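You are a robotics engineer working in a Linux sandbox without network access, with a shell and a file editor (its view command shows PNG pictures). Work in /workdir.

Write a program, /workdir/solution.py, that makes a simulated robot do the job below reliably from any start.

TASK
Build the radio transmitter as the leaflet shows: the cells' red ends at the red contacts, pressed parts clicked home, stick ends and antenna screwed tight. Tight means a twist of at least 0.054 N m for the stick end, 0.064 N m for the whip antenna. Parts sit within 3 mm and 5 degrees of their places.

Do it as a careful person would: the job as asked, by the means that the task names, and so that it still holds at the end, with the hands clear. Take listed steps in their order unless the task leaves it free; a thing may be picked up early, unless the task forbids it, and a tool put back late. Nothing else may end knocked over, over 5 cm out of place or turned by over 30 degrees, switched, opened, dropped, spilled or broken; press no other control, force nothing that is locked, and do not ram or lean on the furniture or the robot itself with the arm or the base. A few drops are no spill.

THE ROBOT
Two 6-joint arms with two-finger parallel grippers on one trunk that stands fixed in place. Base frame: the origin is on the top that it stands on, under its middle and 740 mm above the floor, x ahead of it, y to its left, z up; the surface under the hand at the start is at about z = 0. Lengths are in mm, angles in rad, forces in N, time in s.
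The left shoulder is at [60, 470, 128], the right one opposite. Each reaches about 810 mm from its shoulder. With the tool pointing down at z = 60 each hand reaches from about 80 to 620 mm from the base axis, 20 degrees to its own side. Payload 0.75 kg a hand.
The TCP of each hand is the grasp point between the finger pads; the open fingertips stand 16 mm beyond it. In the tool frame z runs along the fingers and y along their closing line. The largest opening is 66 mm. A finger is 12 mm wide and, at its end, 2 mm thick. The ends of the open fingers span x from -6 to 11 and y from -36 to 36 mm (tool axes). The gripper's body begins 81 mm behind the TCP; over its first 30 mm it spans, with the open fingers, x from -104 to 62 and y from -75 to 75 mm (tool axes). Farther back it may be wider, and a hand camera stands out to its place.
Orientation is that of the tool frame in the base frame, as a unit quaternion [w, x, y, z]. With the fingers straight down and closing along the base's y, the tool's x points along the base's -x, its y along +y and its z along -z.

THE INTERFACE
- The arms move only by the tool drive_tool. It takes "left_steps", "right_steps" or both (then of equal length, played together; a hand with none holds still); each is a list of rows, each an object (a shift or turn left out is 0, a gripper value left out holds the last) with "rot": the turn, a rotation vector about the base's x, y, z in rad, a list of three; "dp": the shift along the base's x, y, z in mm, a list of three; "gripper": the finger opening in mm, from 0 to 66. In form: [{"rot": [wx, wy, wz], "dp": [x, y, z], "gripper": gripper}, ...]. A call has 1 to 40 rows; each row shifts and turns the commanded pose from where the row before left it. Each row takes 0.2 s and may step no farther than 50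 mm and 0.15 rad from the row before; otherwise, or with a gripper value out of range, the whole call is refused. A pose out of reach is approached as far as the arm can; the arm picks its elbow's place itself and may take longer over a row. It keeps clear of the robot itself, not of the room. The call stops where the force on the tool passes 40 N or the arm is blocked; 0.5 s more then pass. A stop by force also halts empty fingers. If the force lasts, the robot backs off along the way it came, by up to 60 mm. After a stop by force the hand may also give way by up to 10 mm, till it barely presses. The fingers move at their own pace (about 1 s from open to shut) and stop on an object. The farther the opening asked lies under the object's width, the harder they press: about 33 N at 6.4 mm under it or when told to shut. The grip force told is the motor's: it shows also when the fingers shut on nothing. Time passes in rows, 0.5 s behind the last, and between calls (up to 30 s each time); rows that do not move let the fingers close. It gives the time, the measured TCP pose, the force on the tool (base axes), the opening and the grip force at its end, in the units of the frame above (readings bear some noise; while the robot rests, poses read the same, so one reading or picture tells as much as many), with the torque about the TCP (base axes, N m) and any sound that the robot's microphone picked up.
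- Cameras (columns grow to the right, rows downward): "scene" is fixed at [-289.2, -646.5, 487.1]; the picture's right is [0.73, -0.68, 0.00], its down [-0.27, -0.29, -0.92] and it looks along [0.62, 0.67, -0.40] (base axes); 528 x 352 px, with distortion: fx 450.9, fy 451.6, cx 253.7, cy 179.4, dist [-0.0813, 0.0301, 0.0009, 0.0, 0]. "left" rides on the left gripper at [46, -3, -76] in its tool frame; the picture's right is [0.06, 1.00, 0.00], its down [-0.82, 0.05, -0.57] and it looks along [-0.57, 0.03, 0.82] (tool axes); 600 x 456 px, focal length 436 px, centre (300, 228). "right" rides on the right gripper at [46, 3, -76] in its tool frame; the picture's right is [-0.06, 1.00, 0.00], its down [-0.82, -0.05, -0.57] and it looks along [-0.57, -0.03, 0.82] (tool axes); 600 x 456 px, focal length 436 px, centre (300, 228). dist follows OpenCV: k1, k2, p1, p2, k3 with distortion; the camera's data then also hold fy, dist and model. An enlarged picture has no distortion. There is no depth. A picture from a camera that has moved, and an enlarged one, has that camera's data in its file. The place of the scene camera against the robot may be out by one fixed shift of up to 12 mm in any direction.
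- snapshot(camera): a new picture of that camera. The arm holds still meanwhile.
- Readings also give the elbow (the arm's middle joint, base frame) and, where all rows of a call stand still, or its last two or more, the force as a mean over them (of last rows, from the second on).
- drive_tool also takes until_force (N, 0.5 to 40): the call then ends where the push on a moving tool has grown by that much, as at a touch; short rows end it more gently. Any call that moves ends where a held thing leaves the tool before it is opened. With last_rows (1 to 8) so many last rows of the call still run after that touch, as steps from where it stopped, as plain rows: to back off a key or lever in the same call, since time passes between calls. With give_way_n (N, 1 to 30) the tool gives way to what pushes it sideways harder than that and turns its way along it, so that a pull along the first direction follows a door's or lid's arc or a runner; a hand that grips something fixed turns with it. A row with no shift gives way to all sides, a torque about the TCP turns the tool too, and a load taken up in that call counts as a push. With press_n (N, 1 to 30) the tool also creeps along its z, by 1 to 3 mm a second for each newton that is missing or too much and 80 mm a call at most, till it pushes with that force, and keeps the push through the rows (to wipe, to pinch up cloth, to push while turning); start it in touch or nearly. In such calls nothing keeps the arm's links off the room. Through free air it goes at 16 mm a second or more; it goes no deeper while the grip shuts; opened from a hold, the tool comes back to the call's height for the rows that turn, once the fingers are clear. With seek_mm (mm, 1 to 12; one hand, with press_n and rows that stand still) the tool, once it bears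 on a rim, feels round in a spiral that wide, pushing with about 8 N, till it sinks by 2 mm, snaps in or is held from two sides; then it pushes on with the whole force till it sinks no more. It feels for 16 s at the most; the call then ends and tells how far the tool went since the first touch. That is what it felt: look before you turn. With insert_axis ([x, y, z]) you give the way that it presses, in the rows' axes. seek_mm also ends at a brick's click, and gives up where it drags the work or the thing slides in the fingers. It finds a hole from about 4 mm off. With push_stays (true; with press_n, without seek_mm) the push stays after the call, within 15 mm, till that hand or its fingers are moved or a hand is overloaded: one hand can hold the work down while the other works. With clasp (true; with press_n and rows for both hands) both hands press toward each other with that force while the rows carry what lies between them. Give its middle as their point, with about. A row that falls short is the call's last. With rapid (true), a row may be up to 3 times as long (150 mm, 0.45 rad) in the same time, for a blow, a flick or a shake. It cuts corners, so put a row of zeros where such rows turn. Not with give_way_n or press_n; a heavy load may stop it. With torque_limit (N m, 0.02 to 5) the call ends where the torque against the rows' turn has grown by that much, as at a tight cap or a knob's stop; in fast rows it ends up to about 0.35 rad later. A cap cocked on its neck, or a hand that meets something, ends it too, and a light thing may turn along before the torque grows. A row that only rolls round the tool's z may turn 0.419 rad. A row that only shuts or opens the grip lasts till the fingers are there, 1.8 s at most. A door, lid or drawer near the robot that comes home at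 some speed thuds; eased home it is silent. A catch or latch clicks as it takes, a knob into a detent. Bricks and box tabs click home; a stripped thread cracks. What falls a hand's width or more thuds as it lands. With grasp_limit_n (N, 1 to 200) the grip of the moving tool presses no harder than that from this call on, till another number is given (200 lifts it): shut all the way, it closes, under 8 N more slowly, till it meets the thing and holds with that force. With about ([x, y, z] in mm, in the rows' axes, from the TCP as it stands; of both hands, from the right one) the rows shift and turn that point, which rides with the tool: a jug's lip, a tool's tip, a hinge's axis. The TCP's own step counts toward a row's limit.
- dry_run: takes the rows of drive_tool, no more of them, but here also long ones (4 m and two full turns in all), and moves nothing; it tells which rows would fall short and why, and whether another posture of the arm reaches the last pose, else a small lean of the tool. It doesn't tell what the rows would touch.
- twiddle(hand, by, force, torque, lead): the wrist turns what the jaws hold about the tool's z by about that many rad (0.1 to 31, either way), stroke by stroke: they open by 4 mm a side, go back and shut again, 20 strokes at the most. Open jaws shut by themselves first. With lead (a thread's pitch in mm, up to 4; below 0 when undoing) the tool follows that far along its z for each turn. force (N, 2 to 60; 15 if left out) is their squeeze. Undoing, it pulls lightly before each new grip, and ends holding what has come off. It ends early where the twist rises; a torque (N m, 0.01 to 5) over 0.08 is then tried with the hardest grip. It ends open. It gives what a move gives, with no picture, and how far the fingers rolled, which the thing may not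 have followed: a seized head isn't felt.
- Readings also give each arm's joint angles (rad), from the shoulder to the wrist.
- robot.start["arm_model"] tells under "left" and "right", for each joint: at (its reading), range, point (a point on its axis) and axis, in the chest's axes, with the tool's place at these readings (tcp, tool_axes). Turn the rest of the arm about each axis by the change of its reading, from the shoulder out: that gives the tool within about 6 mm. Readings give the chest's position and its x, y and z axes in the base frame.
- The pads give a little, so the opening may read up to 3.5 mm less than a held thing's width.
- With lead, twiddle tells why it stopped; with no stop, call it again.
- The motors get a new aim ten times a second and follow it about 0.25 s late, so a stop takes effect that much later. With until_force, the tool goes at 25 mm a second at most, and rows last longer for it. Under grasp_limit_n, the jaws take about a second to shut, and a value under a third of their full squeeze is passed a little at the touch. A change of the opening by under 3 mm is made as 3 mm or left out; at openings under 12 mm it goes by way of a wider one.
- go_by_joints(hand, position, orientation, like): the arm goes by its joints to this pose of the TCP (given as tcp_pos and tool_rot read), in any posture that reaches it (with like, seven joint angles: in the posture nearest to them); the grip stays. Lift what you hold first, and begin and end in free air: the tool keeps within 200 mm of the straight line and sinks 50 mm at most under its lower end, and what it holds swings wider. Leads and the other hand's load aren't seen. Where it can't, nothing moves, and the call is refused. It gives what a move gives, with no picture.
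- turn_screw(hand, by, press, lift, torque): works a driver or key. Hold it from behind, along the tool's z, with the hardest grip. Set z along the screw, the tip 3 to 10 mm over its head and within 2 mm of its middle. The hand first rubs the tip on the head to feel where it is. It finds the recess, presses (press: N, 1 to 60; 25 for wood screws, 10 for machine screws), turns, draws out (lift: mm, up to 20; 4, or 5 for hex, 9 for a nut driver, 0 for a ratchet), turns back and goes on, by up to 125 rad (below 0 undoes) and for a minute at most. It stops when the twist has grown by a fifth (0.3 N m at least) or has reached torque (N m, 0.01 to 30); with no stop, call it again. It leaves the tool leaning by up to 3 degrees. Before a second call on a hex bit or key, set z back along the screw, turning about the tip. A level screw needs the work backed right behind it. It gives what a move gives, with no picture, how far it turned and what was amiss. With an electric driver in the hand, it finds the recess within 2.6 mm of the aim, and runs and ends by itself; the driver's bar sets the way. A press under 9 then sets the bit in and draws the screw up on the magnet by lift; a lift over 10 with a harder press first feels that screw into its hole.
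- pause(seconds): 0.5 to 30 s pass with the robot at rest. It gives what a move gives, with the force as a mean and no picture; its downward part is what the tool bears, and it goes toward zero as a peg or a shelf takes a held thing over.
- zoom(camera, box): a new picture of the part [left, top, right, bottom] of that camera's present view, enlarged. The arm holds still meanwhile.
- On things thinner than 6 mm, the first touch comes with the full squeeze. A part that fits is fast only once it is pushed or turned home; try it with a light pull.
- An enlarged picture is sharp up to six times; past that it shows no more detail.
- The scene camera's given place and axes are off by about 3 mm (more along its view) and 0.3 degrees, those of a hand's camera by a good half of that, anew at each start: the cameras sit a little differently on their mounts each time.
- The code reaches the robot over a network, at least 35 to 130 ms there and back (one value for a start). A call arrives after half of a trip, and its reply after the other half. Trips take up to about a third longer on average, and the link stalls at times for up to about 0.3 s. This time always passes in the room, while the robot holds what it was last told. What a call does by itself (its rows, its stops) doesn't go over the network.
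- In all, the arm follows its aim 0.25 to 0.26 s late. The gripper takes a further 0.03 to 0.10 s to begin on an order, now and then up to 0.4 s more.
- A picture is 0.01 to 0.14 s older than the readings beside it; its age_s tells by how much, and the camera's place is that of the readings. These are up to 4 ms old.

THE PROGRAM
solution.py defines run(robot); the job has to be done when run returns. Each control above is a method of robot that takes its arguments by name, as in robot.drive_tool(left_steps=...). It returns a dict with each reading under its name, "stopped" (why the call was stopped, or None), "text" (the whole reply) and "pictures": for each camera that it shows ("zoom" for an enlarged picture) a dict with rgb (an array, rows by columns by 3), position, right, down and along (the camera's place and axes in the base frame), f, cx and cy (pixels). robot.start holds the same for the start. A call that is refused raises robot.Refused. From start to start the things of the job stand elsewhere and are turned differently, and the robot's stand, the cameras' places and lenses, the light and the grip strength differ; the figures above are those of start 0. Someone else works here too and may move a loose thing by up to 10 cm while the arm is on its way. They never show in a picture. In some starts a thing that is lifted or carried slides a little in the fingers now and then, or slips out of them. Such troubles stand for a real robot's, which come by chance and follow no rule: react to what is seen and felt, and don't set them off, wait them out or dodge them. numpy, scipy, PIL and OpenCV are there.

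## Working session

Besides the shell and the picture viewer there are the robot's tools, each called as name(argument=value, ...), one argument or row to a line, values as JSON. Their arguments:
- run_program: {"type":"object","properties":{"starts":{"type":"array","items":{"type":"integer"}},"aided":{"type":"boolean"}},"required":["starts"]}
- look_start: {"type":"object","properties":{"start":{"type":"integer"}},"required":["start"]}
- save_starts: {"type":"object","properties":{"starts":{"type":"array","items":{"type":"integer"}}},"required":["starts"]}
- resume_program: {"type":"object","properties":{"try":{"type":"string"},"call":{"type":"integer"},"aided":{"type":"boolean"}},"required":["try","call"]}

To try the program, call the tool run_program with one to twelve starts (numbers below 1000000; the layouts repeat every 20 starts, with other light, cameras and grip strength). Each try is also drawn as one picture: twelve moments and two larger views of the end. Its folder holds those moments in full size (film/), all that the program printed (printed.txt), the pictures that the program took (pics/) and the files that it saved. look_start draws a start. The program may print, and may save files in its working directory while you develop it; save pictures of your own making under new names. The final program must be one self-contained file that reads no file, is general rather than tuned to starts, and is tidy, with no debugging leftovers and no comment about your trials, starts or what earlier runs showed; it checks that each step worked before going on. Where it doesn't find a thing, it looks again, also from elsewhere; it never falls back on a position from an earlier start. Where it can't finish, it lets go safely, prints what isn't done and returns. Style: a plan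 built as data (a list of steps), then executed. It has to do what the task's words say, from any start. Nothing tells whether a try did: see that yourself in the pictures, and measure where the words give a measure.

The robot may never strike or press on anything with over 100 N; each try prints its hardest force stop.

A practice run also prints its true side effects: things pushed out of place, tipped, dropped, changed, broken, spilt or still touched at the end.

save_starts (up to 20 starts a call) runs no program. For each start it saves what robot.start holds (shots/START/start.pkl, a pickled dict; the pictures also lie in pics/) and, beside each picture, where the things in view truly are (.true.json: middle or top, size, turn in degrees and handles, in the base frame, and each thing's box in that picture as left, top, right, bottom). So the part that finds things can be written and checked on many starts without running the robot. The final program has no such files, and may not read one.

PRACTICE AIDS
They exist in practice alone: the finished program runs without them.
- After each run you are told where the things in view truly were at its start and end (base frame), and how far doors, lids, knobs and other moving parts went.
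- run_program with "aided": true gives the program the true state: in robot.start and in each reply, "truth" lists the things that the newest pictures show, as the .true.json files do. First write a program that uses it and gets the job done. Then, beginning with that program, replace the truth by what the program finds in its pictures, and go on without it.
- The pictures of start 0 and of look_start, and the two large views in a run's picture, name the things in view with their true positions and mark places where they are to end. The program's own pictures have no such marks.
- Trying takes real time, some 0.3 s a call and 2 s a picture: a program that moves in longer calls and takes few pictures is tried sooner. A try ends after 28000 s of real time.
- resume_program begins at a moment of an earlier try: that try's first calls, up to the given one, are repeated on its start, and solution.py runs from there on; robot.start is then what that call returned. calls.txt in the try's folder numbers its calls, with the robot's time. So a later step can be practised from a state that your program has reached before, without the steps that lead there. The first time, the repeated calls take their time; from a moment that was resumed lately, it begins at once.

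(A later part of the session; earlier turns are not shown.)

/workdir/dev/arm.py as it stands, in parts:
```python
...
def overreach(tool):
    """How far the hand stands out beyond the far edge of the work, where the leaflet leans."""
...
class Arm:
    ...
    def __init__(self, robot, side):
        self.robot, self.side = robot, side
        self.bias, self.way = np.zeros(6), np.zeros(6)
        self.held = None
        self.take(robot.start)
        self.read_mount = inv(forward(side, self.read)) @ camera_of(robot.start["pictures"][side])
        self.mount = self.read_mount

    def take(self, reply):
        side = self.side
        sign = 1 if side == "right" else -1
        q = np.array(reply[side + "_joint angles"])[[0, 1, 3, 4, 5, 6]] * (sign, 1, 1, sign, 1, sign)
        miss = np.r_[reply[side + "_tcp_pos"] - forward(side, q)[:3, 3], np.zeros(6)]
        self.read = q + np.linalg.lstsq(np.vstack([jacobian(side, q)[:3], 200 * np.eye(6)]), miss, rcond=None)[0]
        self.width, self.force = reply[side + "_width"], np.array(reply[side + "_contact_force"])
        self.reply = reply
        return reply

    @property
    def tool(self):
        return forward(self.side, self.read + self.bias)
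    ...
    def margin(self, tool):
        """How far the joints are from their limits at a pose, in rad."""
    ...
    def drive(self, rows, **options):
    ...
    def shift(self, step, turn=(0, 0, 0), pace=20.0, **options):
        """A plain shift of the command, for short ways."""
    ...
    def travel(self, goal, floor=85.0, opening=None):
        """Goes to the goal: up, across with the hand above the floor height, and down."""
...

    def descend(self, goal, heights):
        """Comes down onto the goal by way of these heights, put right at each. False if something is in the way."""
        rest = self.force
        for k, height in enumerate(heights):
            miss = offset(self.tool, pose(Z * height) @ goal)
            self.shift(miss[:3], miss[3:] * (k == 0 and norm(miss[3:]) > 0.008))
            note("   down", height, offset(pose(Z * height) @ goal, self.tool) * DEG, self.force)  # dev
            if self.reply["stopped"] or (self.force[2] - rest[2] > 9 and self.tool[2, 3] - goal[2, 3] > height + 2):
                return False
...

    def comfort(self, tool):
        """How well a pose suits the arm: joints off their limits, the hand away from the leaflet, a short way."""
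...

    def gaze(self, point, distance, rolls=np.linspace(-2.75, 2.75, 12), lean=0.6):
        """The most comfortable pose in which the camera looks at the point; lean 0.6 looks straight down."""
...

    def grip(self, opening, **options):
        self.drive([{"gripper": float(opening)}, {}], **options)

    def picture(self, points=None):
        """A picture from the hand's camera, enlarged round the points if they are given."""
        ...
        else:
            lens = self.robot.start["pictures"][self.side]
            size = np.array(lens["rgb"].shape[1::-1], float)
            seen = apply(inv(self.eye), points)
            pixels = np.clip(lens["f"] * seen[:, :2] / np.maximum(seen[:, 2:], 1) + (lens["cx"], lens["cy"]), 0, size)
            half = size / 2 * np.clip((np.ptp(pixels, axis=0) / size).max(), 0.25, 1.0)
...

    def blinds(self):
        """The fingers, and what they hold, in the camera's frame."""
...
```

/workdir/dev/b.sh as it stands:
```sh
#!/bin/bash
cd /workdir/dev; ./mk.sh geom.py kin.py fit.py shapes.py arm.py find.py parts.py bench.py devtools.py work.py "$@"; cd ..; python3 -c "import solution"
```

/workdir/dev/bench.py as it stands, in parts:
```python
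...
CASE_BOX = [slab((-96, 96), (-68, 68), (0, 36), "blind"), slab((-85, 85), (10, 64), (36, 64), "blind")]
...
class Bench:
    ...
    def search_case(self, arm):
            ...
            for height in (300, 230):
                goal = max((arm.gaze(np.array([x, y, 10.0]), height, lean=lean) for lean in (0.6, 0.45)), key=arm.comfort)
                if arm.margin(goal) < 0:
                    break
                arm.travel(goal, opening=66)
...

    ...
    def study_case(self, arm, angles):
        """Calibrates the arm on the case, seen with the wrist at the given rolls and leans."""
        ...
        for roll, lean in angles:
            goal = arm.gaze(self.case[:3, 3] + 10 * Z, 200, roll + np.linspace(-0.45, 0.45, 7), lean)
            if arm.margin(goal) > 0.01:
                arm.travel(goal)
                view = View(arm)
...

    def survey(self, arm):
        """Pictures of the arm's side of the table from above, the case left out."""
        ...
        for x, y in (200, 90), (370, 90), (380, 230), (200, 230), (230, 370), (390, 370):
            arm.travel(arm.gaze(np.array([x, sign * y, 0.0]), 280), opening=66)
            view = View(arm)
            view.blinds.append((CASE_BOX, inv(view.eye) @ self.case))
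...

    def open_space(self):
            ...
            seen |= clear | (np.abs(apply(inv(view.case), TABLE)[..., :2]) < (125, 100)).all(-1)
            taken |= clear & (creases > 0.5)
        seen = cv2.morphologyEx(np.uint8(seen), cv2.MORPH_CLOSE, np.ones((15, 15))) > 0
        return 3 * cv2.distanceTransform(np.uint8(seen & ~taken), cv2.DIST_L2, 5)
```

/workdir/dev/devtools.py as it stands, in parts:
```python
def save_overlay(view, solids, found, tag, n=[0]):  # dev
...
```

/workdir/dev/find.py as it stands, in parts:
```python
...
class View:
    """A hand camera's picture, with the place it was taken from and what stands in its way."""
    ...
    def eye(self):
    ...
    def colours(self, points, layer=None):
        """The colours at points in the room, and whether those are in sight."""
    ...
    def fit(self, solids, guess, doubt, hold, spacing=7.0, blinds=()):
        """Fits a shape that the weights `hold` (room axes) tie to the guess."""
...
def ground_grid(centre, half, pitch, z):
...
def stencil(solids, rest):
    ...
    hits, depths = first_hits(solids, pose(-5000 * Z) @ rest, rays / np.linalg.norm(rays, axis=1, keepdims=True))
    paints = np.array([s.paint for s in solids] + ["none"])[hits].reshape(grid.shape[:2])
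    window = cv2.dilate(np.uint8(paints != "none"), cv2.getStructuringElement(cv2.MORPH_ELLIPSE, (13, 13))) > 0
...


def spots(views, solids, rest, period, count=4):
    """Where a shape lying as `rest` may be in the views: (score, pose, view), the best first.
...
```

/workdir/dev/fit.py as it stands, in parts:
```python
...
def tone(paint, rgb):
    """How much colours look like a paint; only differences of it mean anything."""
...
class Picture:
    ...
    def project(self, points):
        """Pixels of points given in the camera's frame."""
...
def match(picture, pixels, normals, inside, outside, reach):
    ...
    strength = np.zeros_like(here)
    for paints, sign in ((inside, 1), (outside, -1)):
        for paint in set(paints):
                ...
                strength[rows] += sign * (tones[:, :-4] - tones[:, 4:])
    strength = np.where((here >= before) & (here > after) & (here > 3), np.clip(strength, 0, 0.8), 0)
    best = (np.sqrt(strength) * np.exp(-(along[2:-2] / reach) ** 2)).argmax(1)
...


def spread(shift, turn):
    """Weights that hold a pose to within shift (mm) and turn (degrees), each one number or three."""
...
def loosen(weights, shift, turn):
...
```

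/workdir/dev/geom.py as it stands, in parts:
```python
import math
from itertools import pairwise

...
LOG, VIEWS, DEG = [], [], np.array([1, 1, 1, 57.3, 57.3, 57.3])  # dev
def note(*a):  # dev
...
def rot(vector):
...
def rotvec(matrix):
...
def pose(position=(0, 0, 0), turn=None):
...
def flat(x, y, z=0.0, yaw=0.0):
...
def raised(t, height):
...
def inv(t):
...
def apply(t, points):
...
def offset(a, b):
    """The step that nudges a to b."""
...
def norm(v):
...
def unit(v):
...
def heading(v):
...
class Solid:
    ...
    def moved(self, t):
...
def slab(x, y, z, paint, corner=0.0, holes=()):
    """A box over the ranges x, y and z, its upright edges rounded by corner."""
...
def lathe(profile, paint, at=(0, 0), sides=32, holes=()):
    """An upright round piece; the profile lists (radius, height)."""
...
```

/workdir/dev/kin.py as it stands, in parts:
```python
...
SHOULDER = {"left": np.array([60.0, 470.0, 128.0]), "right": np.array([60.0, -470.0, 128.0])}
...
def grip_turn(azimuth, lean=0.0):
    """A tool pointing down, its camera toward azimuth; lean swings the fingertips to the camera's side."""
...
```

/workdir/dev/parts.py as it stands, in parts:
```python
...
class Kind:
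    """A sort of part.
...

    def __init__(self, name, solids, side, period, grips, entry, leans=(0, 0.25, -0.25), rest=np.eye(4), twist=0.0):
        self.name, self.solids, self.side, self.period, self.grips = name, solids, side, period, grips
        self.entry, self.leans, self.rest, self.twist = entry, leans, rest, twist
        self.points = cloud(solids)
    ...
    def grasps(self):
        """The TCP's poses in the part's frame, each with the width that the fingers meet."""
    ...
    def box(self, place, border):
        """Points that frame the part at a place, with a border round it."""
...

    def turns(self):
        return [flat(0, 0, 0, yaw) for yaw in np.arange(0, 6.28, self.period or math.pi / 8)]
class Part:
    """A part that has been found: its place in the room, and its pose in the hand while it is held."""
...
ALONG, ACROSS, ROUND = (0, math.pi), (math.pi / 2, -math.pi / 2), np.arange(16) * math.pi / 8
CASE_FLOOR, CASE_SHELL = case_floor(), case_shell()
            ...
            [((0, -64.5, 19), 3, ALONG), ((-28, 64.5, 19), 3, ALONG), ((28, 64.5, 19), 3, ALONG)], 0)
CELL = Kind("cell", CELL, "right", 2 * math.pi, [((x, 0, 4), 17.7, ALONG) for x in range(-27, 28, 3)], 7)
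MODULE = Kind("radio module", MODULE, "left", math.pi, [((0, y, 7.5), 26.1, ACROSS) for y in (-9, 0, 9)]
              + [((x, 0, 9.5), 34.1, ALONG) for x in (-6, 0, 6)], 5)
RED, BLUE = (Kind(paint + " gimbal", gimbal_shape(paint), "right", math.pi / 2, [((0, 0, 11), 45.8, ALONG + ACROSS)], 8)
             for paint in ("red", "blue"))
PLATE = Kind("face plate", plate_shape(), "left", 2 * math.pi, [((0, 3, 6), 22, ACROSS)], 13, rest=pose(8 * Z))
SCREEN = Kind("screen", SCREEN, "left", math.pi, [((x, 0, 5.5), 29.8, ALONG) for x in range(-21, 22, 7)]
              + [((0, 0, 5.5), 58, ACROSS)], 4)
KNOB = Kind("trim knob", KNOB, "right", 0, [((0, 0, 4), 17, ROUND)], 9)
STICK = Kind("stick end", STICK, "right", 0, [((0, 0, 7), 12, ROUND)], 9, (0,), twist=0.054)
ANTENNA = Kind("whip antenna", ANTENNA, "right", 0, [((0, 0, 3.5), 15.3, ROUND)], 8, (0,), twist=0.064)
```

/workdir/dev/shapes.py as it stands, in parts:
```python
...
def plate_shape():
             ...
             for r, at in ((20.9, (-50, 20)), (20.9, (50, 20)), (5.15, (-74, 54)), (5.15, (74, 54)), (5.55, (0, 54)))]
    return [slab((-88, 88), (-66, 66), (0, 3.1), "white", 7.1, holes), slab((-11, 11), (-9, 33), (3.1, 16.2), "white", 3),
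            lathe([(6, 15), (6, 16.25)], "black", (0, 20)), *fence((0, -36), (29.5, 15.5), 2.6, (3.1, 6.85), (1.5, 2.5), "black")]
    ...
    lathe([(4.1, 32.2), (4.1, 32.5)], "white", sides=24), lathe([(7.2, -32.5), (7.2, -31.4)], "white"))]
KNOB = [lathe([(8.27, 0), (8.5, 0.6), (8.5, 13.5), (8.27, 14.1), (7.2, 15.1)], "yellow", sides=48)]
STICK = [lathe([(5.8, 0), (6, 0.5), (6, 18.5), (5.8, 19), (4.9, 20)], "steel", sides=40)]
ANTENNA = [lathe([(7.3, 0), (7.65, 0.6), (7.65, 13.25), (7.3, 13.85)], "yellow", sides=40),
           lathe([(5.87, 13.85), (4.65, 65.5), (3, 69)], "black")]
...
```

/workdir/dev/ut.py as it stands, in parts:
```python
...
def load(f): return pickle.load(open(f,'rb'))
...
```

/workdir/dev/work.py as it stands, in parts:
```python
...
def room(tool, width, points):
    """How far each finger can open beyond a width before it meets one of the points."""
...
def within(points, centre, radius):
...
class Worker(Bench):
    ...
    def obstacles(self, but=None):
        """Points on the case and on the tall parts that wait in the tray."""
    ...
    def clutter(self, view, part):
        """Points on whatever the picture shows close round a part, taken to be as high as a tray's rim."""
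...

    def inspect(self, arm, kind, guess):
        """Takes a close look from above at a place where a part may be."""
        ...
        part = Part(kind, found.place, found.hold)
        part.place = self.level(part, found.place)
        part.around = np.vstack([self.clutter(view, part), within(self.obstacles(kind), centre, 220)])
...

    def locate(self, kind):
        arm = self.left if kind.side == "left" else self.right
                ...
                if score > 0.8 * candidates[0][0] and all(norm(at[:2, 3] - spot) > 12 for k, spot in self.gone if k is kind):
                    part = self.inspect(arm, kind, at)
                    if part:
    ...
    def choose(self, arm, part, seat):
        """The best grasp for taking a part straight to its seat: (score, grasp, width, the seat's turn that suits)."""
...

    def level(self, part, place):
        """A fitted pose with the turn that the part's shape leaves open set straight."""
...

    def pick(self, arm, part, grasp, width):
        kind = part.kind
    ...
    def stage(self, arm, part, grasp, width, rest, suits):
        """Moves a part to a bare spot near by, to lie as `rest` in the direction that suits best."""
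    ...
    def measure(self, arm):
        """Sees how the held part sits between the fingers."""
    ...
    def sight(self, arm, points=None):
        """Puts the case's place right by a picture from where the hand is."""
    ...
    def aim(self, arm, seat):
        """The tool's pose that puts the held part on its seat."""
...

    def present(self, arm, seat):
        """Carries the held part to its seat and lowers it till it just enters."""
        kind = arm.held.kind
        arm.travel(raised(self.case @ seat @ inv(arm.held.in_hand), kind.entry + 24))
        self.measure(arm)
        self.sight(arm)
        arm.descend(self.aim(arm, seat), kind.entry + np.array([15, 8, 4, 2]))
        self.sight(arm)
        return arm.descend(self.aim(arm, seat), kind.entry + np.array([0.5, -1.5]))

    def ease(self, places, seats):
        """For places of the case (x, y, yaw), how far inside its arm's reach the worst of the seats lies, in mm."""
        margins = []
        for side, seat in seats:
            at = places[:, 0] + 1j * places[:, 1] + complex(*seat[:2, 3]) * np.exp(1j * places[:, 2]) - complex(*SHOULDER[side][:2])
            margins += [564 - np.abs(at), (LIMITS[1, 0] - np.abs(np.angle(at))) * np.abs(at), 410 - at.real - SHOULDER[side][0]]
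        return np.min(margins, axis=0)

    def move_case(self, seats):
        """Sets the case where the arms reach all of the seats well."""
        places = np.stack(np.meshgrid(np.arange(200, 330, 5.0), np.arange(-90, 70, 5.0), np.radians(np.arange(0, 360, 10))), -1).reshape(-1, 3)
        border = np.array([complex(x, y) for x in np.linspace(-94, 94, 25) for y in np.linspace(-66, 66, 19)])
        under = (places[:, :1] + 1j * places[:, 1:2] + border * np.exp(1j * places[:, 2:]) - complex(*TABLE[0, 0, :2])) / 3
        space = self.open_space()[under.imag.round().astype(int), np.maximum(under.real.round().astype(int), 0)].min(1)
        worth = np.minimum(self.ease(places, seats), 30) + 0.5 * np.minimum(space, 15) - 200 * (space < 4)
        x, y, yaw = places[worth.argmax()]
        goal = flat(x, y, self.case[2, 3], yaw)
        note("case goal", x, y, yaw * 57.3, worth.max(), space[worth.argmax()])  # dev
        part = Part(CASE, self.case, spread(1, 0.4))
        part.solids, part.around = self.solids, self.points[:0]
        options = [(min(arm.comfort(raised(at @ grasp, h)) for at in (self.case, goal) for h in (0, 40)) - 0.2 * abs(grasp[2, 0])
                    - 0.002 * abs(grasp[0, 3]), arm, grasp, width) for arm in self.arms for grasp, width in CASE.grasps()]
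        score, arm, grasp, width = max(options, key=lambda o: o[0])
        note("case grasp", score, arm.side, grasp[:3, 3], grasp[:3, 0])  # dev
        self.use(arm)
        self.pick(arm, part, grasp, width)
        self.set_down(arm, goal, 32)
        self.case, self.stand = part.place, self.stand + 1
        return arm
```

View /workdir/pics/a.png

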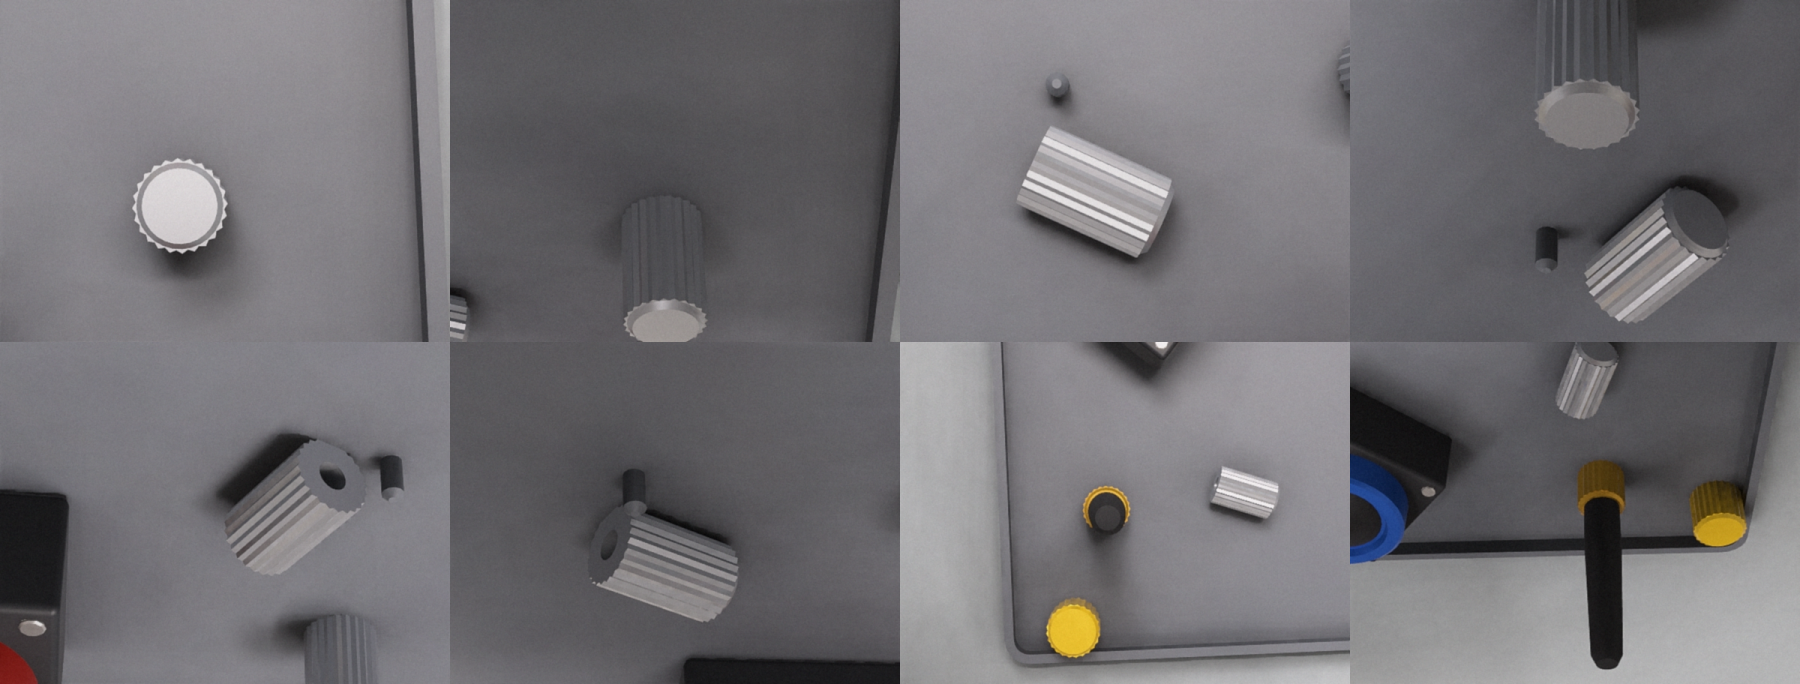

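```bash
cd /workdir/dev; python3 - <<'E'
s=open('shapes.py').read()
a=s.index('KNOB = ['); b=s.index('ANTENNA = [')
s=s[:a]+'''KNOB = [lathe([(8.5, 0), (8.5, 13.9)], "yellow", sides=48), lathe([(8.1, 13.9), (7.2, 15)], "yellow bevel", sides=48),
        lathe([(7.2, 14.9), (7.2, 15.02)], "yellow top", sides=48)]
STICK = [lathe([(6, 0), (6, 19)], "steel", sides=40), lathe([(5.65, 19), (5, 20)], "steel bevel", sides=40),
         lathe([(5, 19.9), (5, 20.02)], "steel top", sides=40)]
LYING_STICK = [lathe([(6, 0), (6, 19), (5, 20)], "steel", sides=40).moved(pose((10, 0, 6), rot(-Y * math.pi / 2)))]
'''+s[b:]
s=s.replace('slab((-11, 11), (-9, 33), (3.1, 16.2), "white", 3)','slab((-12, 12), (-9, 33), (3.1, 16.2), "white", 3)')
open('shapes.py','w').write(s)
s=open('fit.py').read()
a=s.index('    for paints, sign in ((inside, 1)'); b=s.index('    strength = np.where((here >= before)')
s=s[:a]+'''    for paints in set(zip(inside, outside)):
        rows = (inside == paints[0]) & (outside == paints[1])
        near, far = (paint.split()[0] for paint in paints)
        tones = tone(near, colours[rows]) - tone(far, colours[rows])
        light = tone("white", colours[rows])
        either_way = 2 if near in (far, "steel") else 0.5 if far == "steel" else 0
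        strength[rows] = tones[:, :-4] - tones[:, 4:] + either_way * np.abs(light[:, :-4] - light[:, 4:])
'''+s[b:]
open('fit.py','w').write(s)
s=open('find.py').read()
s=s.replace('''    paints = np.array([s.paint for s in solids] + ["none"])[hits].reshape''','''    paints = np.array([s.paint.split()[0] for s in solids] + ["none"])[hits].reshape''')
open('find.py','w').write(s)
s=open('arm.py').read()
s=s.replace('''        self.reply = reply
        return reply
''','''        self.reply = reply
        self.heard += [line[7:] for line in reply["text"].splitlines() if line.startswith("heard: ")]
        [note("   SAID", side, l[:150]) for l in reply["text"].splitlines() if not l.startswith(("left_", "right_", "chest", "time", "stops so", "left joints", "right joints", "pict"))] if reply is not self.robot.start else 0  # dev
        return reply
''').replace("        self.held = None\n","        self.held, self.heard = None, []\n")
a=s.index('    def gaze(self'); b=s.index('    def grip(self')
s=s[:a]+'''    def gaze(self, point, distance, azimuths=np.arange(12) * math.pi / 6, leans=(0.6, 0.45), spare=(0,)):
        """The most comfortable pose in which the camera looks at the point; lean 0.6 looks straight down.

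        spare lists by how much the distance may grow where the arm has no room otherwise.
        """
        options = []
        for azimuth, lean, more in product(azimuths, leans, spare):
            turn = grip_turn(azimuth, lean)
            tool = pose(point - turn @ (self.mount[:3, 2] * (distance + more) + self.mount[:3, 3]), turn)
            options.append((self.comfort(tool) - 0.001 * more - 0.2 * abs(lean - leans[0]) - (overreach(tool) > 5), tool))
        score, tool = max(options, key=lambda o: o[0])
        return tool if score > -0.5 else None

    def press(self, force, **options):
        return self.drive([{}] * 4, press_n=float(force), insert_axis=[0, 0, -1], **options)

    def ease_off(self):
        """Takes the push off what the hand bears on."""
        for _ in range(8):
            if self.force[2] < 7:
                break
            self.shift(np.r_[self.force[:2] / 12, (self.force[2] - 2) / 6])
            note("   ease", self.tool[:3, 3], self.force)  # dev

'''+s[b:]
open('arm.py','w').write(s)
s=open('geom.py').read()
s=s.replace("from itertools import pairwise","from itertools import pairwise, product")
open('geom.py','w').write(s)
s=open('bench.py').read()
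s=s.replace('''                goal = max((arm.gaze(np.array([x, y, 10.0]), height, lean=lean) for lean in (0.6, 0.45)), key=arm.comfort)
                if arm.margin(goal) < 0:
''','''                goal = arm.gaze(np.array([x, y, 10.0]), height)
                if goal is None:
''').replace('''            goal = arm.gaze(self.case[:3, 3] + 10 * Z, 200, roll + np.linspace(-0.45, 0.45, 7), lean)
            if arm.margin(goal) > 0.01:
''','''            azimuth = heading(SHOULDER[arm.side] - self.case[:3, 3]) + roll
            goal = arm.gaze(self.case[:3, 3] + 10 * Z, 200, azimuth + np.linspace(-0.45, 0.45, 7), (lean,))
            if goal is not None:
''').replace('''            arm.travel(arm.gaze(np.array([x, sign * y, 0.0]), 280), opening=66)
''','''            goal = arm.gaze(np.array([x, sign * y, 0.0]), 280, leans=(0.6, 0.45, 0.3))
            if goal is None:
                continue
            arm.travel(goal, opening=66)
''').replace('''            taken |= clear & (creases > 0.5)
''','''            taken |= (cv2.erode(np.uint8(clear), np.ones((5, 5))) > 0) & (creases > 0.5)
''')
open('bench.py','w').write(s)
s=open('parts.py').read()
s=s.replace('[((0, 3, 6), 22, ACROSS)], 13,','[((0, 3, 6), 24, ACROSS)], 8,')
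s=s.replace('''ANTENNA = Kind(''','''LYING_STICK = Kind("stick end", LYING_STICK, "right", math.pi, [((x, 0, 3), 12, ALONG) for x in (-5, 0, 5)]
                   + [((0, 0, 3), 20, ACROSS)], 0, axle=6)
ANTENNA = Kind(''').replace('17.7, ALONG) for x in range(-27, 28, 3)], 7)','17.7, ALONG) for x in range(-27, 28, 3)], 7, axle=9)')
s=s.replace("rest=np.eye(4), twist=0.0):","rest=np.eye(4), twist=0.0,\n                 axle=0.0):").replace("self.entry, self.leans, self.rest, self.twist = entry, leans, rest, twist","self.entry, self.leans, self.rest, self.twist, self.axle = entry, leans, rest, twist, axle")
s=s.replace('''    def turns(self):''','''    def level(self, place):
        """The same place for a part that rolls on its axle, with its z as upright as can be."""
        if not self.axle:
            return place
        x = place[:3, 0]
        y = unit(np.cross(Z, x))
        return pose(apply(place, self.axle * Z) - self.axle * np.cross(x, y), np.c_[x, y, np.cross(x, y)])

    def turns(self):''')
open('parts.py','w').write(s)
s=open('work.py').read()
a=s.index('    def level(self, part'); b=s.index('    def pick(self')
s=s[:a]+s[b:]
s=s.replace("self.level(part, found.place)","kind.level(found.place)")
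a=s.index('    def inspect(self'); b=s.index('    def locate(self')
s=s[:a]+'''    def inspect(self, arm, kinds, guess):
        """Takes a close look from above at a place where a part may be, lying in one of these ways."""
        centre = apply(guess, kinds[0].corners.mean(0))
        goal = arm.gaze(centre, 175 + kinds[0].radius * 0.6, spare=(0, 50, 100))
        if goal is None:
            return None
        arm.travel(goal, opening=66)
        view = View(arm, kinds[0].box(guess, 18))
        view.blinds.append((CASE_BOX, inv(view.eye) @ self.case))
        fits = []
        for kind in kinds:
            starts = [at for _, at, _ in spots([view], kind.solids, kind.rest, kind.period, 2)]
            for at, tilt in product(starts + [guess] * (kind is kinds[0]), (0.5, 5)):
                found = view.fit(kind.solids, at, 3, spread((6, 6, 3), (tilt, tilt, 10)))
                fits.append(((found.share - 0.012 * tilt) * min(found.count / 40, 1), kind, found))
        score, kind, found = max(fits, key=lambda f: f[0])
        note("inspect", kind.name, guess[:3, 3], np.array([f[0] for f in fits]), found.count, found.place[:3, 3], rotvec(found.place[:3, :3]) * 57.3)  # dev
        save_overlay(view, kind.solids, found, "inspect")  # dev
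        if score < 0.55:
            return None
        part = Part(kind, kind.level(found.place), found.hold)
        part.around = np.vstack([self.clutter(view, part), within(self.obstacles(kind), centre, 220)])
        return part

'''+s[b:]
s=s.replace("part = self.inspect(arm, kind, at)","part = self.inspect(arm, [kind], at)")
a=s.index('    def present(self'); b=s.index('    def ease(self')
s=s[:a]+'''    def present(self, arm, seat):
        """Carries the held part to its seat and lowers it till it just enters."""
        kind = arm.held.kind
        arm.travel(raised(self.case @ seat @ inv(arm.held.in_hand), kind.entry + 28))
        self.measure(arm)
        self.sight(arm)
        arm.descend(self.aim(arm, seat), kind.entry + np.array([22, 15, 9, 5]))
        self.sight(arm)
        goal = self.aim(arm, seat)
        for height in 3.5, 2.6, 1.8, 1.2, 0.7:
            if not arm.descend(goal, [kind.entry + height], False) or (height < 3 and norm(offset(arm.tool, goal)[:2]) < 0.5):
                break
        arm.descend(goal, kind.entry - np.array([0.5, 2.5]), False)
        return goal

    def hole_end(self, arm, part):
        """Turns a lying stick end's frame so that its x points to the end with the hole."""
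        grid = ground_grid((0, 0), 3.5, 0.25, 0.0)
        face = grid[np.linalg.norm(grid, axis=-1) < 3.5][None, :, ::-1] + (10, 0, 6)
        marks = []
        for turn in part.kind.turns():
            place = part.place @ turn
            goal = arm.gaze(place[:3, 3], 225, heading(place[:3, 0]) + np.array([0, -0.3, 0.3]), (0, 0.1), (0, 40))
            if goal is None:
                marks.append(0.045)
                continue
            arm.travel(goal)
            view = View(arm, part.kind.box(place, 8))
            found = view.fit(part.solids, place, 2, loosen(part.hold, (0.5, 0.5, 2), 0.3))
            part.place, part.hold = part.kind.level(found.place) @ inv(turn), found.hold
            marks.append(float(np.log(view.colours(apply(part.place @ turn, face))[0].mean(-1) + 12).std()))
            note("end", marks[-1], found.share, part.place[:3, 3])  # dev
            save_overlay(view, part.solids, found, "end")  # dev
        part.place = part.place @ part.kind.turns()[int(np.argmax(marks))]

    def stand_up(self, arm, part):
        """Sets a lying stick end on its open end. Gives where it stands."""
        self.hole_end(arm, part)
        turn = grip_turn(0, 0.58)
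        grasp = pose(np.array([0, 0, 4.2]) - turn @ (3, 0, 16), turn)
        gap, ease = room(part.place @ grasp, 12, part.around).min(), min(arm.comfort(raised(part.place @ grasp, h)) for h in (0, 35))
        note("lean grasp", gap, ease)  # dev
        if gap < 4 or ease < 0.03:
            _, plain, width = self.grasps(arm, part)[0]
            points = self.obstacles()
            return LYING_STICK, self.stage(arm, part, plain, width, np.eye(4), lambda place: arm.comfort(place @ grasp)
                                           - (room(place @ grasp, 12, points).min() < 8))
        upright = pose(10.9 * Z, rot(Y * 1.4)) @ pose(-6 * Z)
        place = self.stage(arm, part, grasp, 12, upright, lambda place: arm.comfort(pose(place[:3, 3] + 30 * Z, grip_turn(math.pi))))
        return STICK, flat(*apply(place, (10, 0, 6))[:2], 2)

'''+s[b:]
s=s.replace("    def descend(","    def descend(")
open('work.py','w').write(s)
s=open('arm.py').read()
s=s.replace("def descend(self, goal, heights):","def descend(self, goal, heights, turn=True):").replace("miss[3:] * (k == 0 and norm(miss[3:]) > 0.008)","miss[3:] * (turn and k == 0 and norm(miss[3:]) > 0.008)")
open('arm.py','w').write(s)
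E
cat >> devtools.py <<'E'
class Counted:  # dev
    def __init__(s, robot): s.r, s.n, s.start, s.Refused, s.last = robot, 0, robot.start, robot.Refused, robot.start  # dev
    def __getattr__(s, name):  # dev
        def call(**k):  # dev
            s.n += 1; s.last = getattr(s.r, name)(**k); return s.last  # dev
        return call  # dev
def dump_state(b, tag, **more):  # dev
    if not LOG: return  # dev
    import io  # dev
    names = {id(v): k for k, v in globals().items() if isinstance(v, Kind)}; names[id(b.left.robot)] = "ROBOT"  # dev
    class P(pickle.Pickler):  # dev
        def persistent_id(s, o): return names.get(id(o)) or ("class " + o.__name__ if isinstance(o, type) and o.__name__ in globals() and o.__module__ == Kind.__module__ else None)  # dev
        def reducer_override(s, o):  # dev
            if isinstance(o, Picture): return remake, (Picture, None, dict(rgb=np.uint8(o.raw), f=o.f, cx=o.middle[0], cy=o.middle[1]))  # dev
            if type(o).__module__ == Kind.__module__ and not callable(o): return object.__new__, (type(o),), {k: v for k, v in o.__dict__.items() if k not in ("reply", "last", "data")}  # dev
            return NotImplemented  # dev
    keep = [(v, v.picture) for v in b.views]  # dev
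    for v in b.views: v.picture = dict(rgb=np.uint8(v.picture.raw), f=v.picture.f, cx=v.picture.middle[0], cy=v.picture.middle[1])  # dev
    with open("state_%s.pkl" % tag, "wb") as f: P(f).dump((b, more))  # dev
    for v, p in keep: v.picture = p  # dev
    note("STATE", tag, "call", b.left.robot.n)  # dev
def load_state(robot, path):  # dev
    class U(pickle.Unpickler):  # dev
        def persistent_load(s, k): return robot if k == "ROBOT" else globals()[k.split()[-1]]  # dev
    b, more = U(open(path, "rb")).load()  # dev
    for v in b.views: v.data = v.picture; v.picture = Picture(v.picture)  # dev
    for a in b.arms: a.reply = robot.start  # dev
    return b, more  # dev
E
sed -i '/if isinstance(o, Picture): return remake/d' devtools.py
sed -i 's/^            lens = self.robot.start\["pictures"\]\[self.side\]$/            lens = self.lens/; s/size = np.array(lens\["rgb"\].shape\[1::-1\], float)/size = lens.size/; s/lens\["f"\] \* seen\[:, :2\] \/ np.maximum(seen\[:, 2:\], 1) + (lens\["cx"\], lens\["cy"\])/lens.project(seen)/' arm.py
python3 - <<'E'
s=open('/workdir/dev/arm.py').read()
s=s.replace('''            lens = self.lens
            size = lens.size
            seen = apply(inv(self.eye), points)
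            pixels = np.clip(lens.project(seen), 0, size)
''','''            size = self.lens.size
            pixels = np.clip(self.lens.project(apply(inv(self.eye), points)), 0, size)
''').replace('''        self.mount = self.read_mount
''','''        self.mount, self.lens = self.read_mount, Picture(robot.start["pictures"][side])
''')
open('/workdir/dev/arm.py','w').write(s)
E
cat > e5.py <<'E'
def run(robot):
    robot=Counted(robot); LOG.append(open('log.txt','w')); b=Worker(robot); t=time.time()
    try:
        for a in b.arms: b.study_case(a,[(1.5,.5),(-1.5,.5),(0,.1),(2.4,.1),(-2.4,.1)]); b.survey(a)
        note('case',b.case[:3,3],heading(b.case[:3,0])*57.3)
        pickle.dump(dict(views=[(v.arm.side,v.data,v.eye) for v in b.views],cal={a.side:(a.bias,a.mount,a.read_mount) for a in b.arms},case=b.case,truth=robot.start.get('truth')),open('shots.pkl','wb'))
        P=[(CELL,flat(-42,-38,10.3)),(CELL,flat(42,-38,10.3)),(MODULE,flat(0,16,6.5)),(RED,flat(-50,20,6.5)),(BLUE,flat(50,20,6.5)),(PLATE,flat(0,0,30)),(SCREEN,flat(0,-36,33.1)),(KNOB,flat(-74,54,35)),(KNOB,flat(74,54,35))]
        arm=b.move_case([(k.side,s) for k,s in P]); c0=b.case
        for a in sorted(b.arms,key=lambda a:a is b.right): b.study_case(a,[(1.1,0.1),(-1.1,0.1)])
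        note('case',b.case[:3,3],heading(b.case[:3,0])*57.3,offset(c0,b.case)*DEG)
        for n,(kind,seat) in enumerate(P):
            note('=====',kind.name,time.time()-t); dump_state(b,n)
            arm,part=b.locate(kind); score,grasp,width,seat2=b.choose(arm,part,seat)
            s2,g2,w2=b.grasps(arm,part)[0]
            if score<s2-.25:
                part=b.inspect(arm,[kind],b.stage(arm,part,g2,w2,kind.rest,lambda p:0)); score,grasp,width,seat2=b.choose(arm,part,seat)
            seat=seat2; b.pick(arm,part,grasp,width); arm.heard=[]
            goal=b.present(arm,seat)
            for F in(7,13,19,25,31):
                if arm.heard: break
                hung=F==13 and offset(goal,arm.tool)[2]>kind.entry-3.5 and kind is not CELL
                r=arm.press(F,**({'seek_mm':3} if hung else {})); note('press',F,hung,offset(goal,arm.tool)*DEG,arm.force,arm.width)
            arm.ease_off()
            if not arm.heard:
                arm.shift(6*Z,pace=2); note('pull',offset(goal,arm.tool)*DEG,arm.force); b.sight(arm); arm.shift(-12*Z,pace=1.5,until_force=6); arm.ease_off()
            arm.grip(min(66,width+6)); arm.held=None; arm.shift(35*Z,pace=10)
            v=View(arm,kind.box(b.case@seat,25)); c=v.fit(b.solids,b.case,2,spread((2,2,.7),(.25,.25,.7)),5,[(kind.solids,b.case@seat)])
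            f=v.fit(kind.solids,c.place@seat,2,spread(2,2),5,[(b.solids,c.place)]); save_overlay(v,kind.solids,f,'set')
            note('set',c.share,offset(b.case,c.place)*DEG,f.share,offset(seat,inv(c.place)@f.place)*DEG,[(x['name'],x['centre'],x['yaw'],x['foot_top_z']) for x in robot.last['truth'] if kind.name==x['name'][-len(kind.name):]])
            b.case=c.place
            b.solids=(b.solids if kind is not PLATE else b.solids[len(CASE_FLOOR):])+[s.moved(seat) for s in kind.solids]; b.points=np.vstack([b.points,apply(seat,kind.points)])
        b.survey(b.right); dump_state(b,'sticks',truth=robot.start['truth']); note(time.time()-t)
    except Exception: note(traceback.format_exc())
E
./b.sh e5.py; cat > L.sh <<'E'
#!/bin/bash
grep -v -E "${2:-study|   down|   pic|STATE|   ease}" /workdir/runs/$1*/log.txt | sed 's/array//g; s/  */ /g; s/\[ /[/g; s/ \]/]/g' | cut -c1-${3:-210}
E
chmod +x L.sh
```

```text
(no output)
```

run_program(
  starts=[0],
  aided=true,
)

```text
start 0: the program ran to its end; ended at 62 s after 31 calls; force stops 0; side effects: none; picture: runs/017_start0/film.png
truly, at the start (base frame, mm): transmitter case middle [273.0, 32.0, 22.0], turned 84.0 degrees; red gimbal middle [395.0, -198.0, 28.0], turned -90.0 degrees; blue gimbal middle [318.0, -327.0, 28.0], turned 140.0 degrees; face plate middle [303.0, 302.0, 19.0], turned -74.0 degrees; screen middle [181.0, 314.0, 12.0], turned -74.0 degrees; radio module middle [225.0, 193.0, 14.0], turned 120.0 degrees; stick end middle [325.0, -185.0, 16.0], turned -90.0 degrees; trim knob middle [238.0, -260.0, 13.0], turned 175.0 degrees; round cell middle [169.0, -178.0, 9.0], turned 76.0 degrees; stick end middle [341.0, -229.0, 12.0], turned -171.0 degrees; trim knob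 middle [433.0, -356.0, 13.0], turned -27.0 degrees; round cell middle [166.0, -311.0, 9.0], turned -83.0 degrees; whip antenna middle [395.0, -344.0, 40.0], turned -90.0 degrees; transmitter leaflet middle [562.0, -17.0, 133.0], turned -90.0 degrees; gimbal tray middle [325.0, -263.0, 8.0], turned -90.0 degrees; face plate tray middle [268.0, 292.0, 7.0], turned -74.0 degrees
truly, at the end (base frame, mm): transmitter case middle [273.0, 32.0, 22.0], turned 84.0 degrees; red gimbal middle [395.0, -198.0, 28.0], turned -90.0 degrees; blue gimbal middle [318.0, -327.0, 28.0], turned 140.0 degrees; face plate middle [303.0, 302.0, 19.0], turned -74.0 degrees; screen middle [181.0, 314.0, 12.0], turned -74.0 degrees; radio module middle [225.0, 193.0, 14.0], turned 120.0 degrees; trim knob middle [238.0, -260.0, 13.0], turned 175.0 degrees; round cell middle [169.0, -178.0, 9.0], turned 76.0 degrees; trim knob middle [433.0, -356.0, 13.0], turned -27.0 degrees; round cell middle [166.0, -311.0, 9.0], turned -83.0 degrees; whip antenna middle [395.0, -344.0, 40.0], turned -90.0 degrees; face plate tray middle [268.0, 292.0, 7.0], turned -74.0 degrees; transmitter leaflet middle [562.0, -17.0, 133.0], turned -90.0 degrees; gimbal tray middle [325.0, -263.0, 8.0], turned -90.0 degrees
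```

```bash
cd /workdir; ls; ls dev; ls runs | tail -5; dev/L.sh 017 | tail -30; cat runs/017_start0/printed.txt | tail -30
```

```text
dev
pics
runs
shots
solution.py
start0
tab.py
L.sh
arm.py
b.sh
ba0.py
base.py
bench.py
cams0.pkl
case_par.pkl
case_par2.pkl
dbg.py
devtools.py
dq_006_start0_left.pkl
dq_006_start0_right.pkl
dq_006_start1_left.pkl
dq_006_start1_right.pkl
dq_006_start8_left.pkl
dq_006_start8_right.pkl
e1.py
e2.py
e3.py
e4.py
e5.py
find.py
fit.py
geom.py
k1.pkl
k1.py
k2.py
k3.py
k4.py
k5.py
k6.py
kin.py
kin0.py
m_case.py
m_case2.py
m_finger.py
m_finger2.py
m_parts.py
mk.sh
parts.py
plot.py
shapes.py
sheet.py
t2.py
t3.py
t4.py
t_case.py
t_parts.py
ut.py
work.py
013_start8
014_start10
015_start1
016_start1
017_start0
case? left 0.43 0.77 321 [264.74 17.71 10.42]
case? right 0.37 0.77 322 [273.32 13.25 -2.85]
 SAID right right hand out of reach, approached as far as the arm can: row 8 (row 8: the arm is stretched; short by 3.0 mm and 0.122 rad)
travel short right None [-16.02 19.42 -0.32 -0.09 0.32 -1.9]
Traceback (most recent call last):
 File "solution.py", line 1283, in run
 arm.travel(goal)
 ~~~~~~~~~~^^^^^^
 File "solution.py", line 595, in travel
 raise Trouble("the %s hand was held up on its way" % self.side)
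<run_path>.Trouble: the right hand was held up on its way
```

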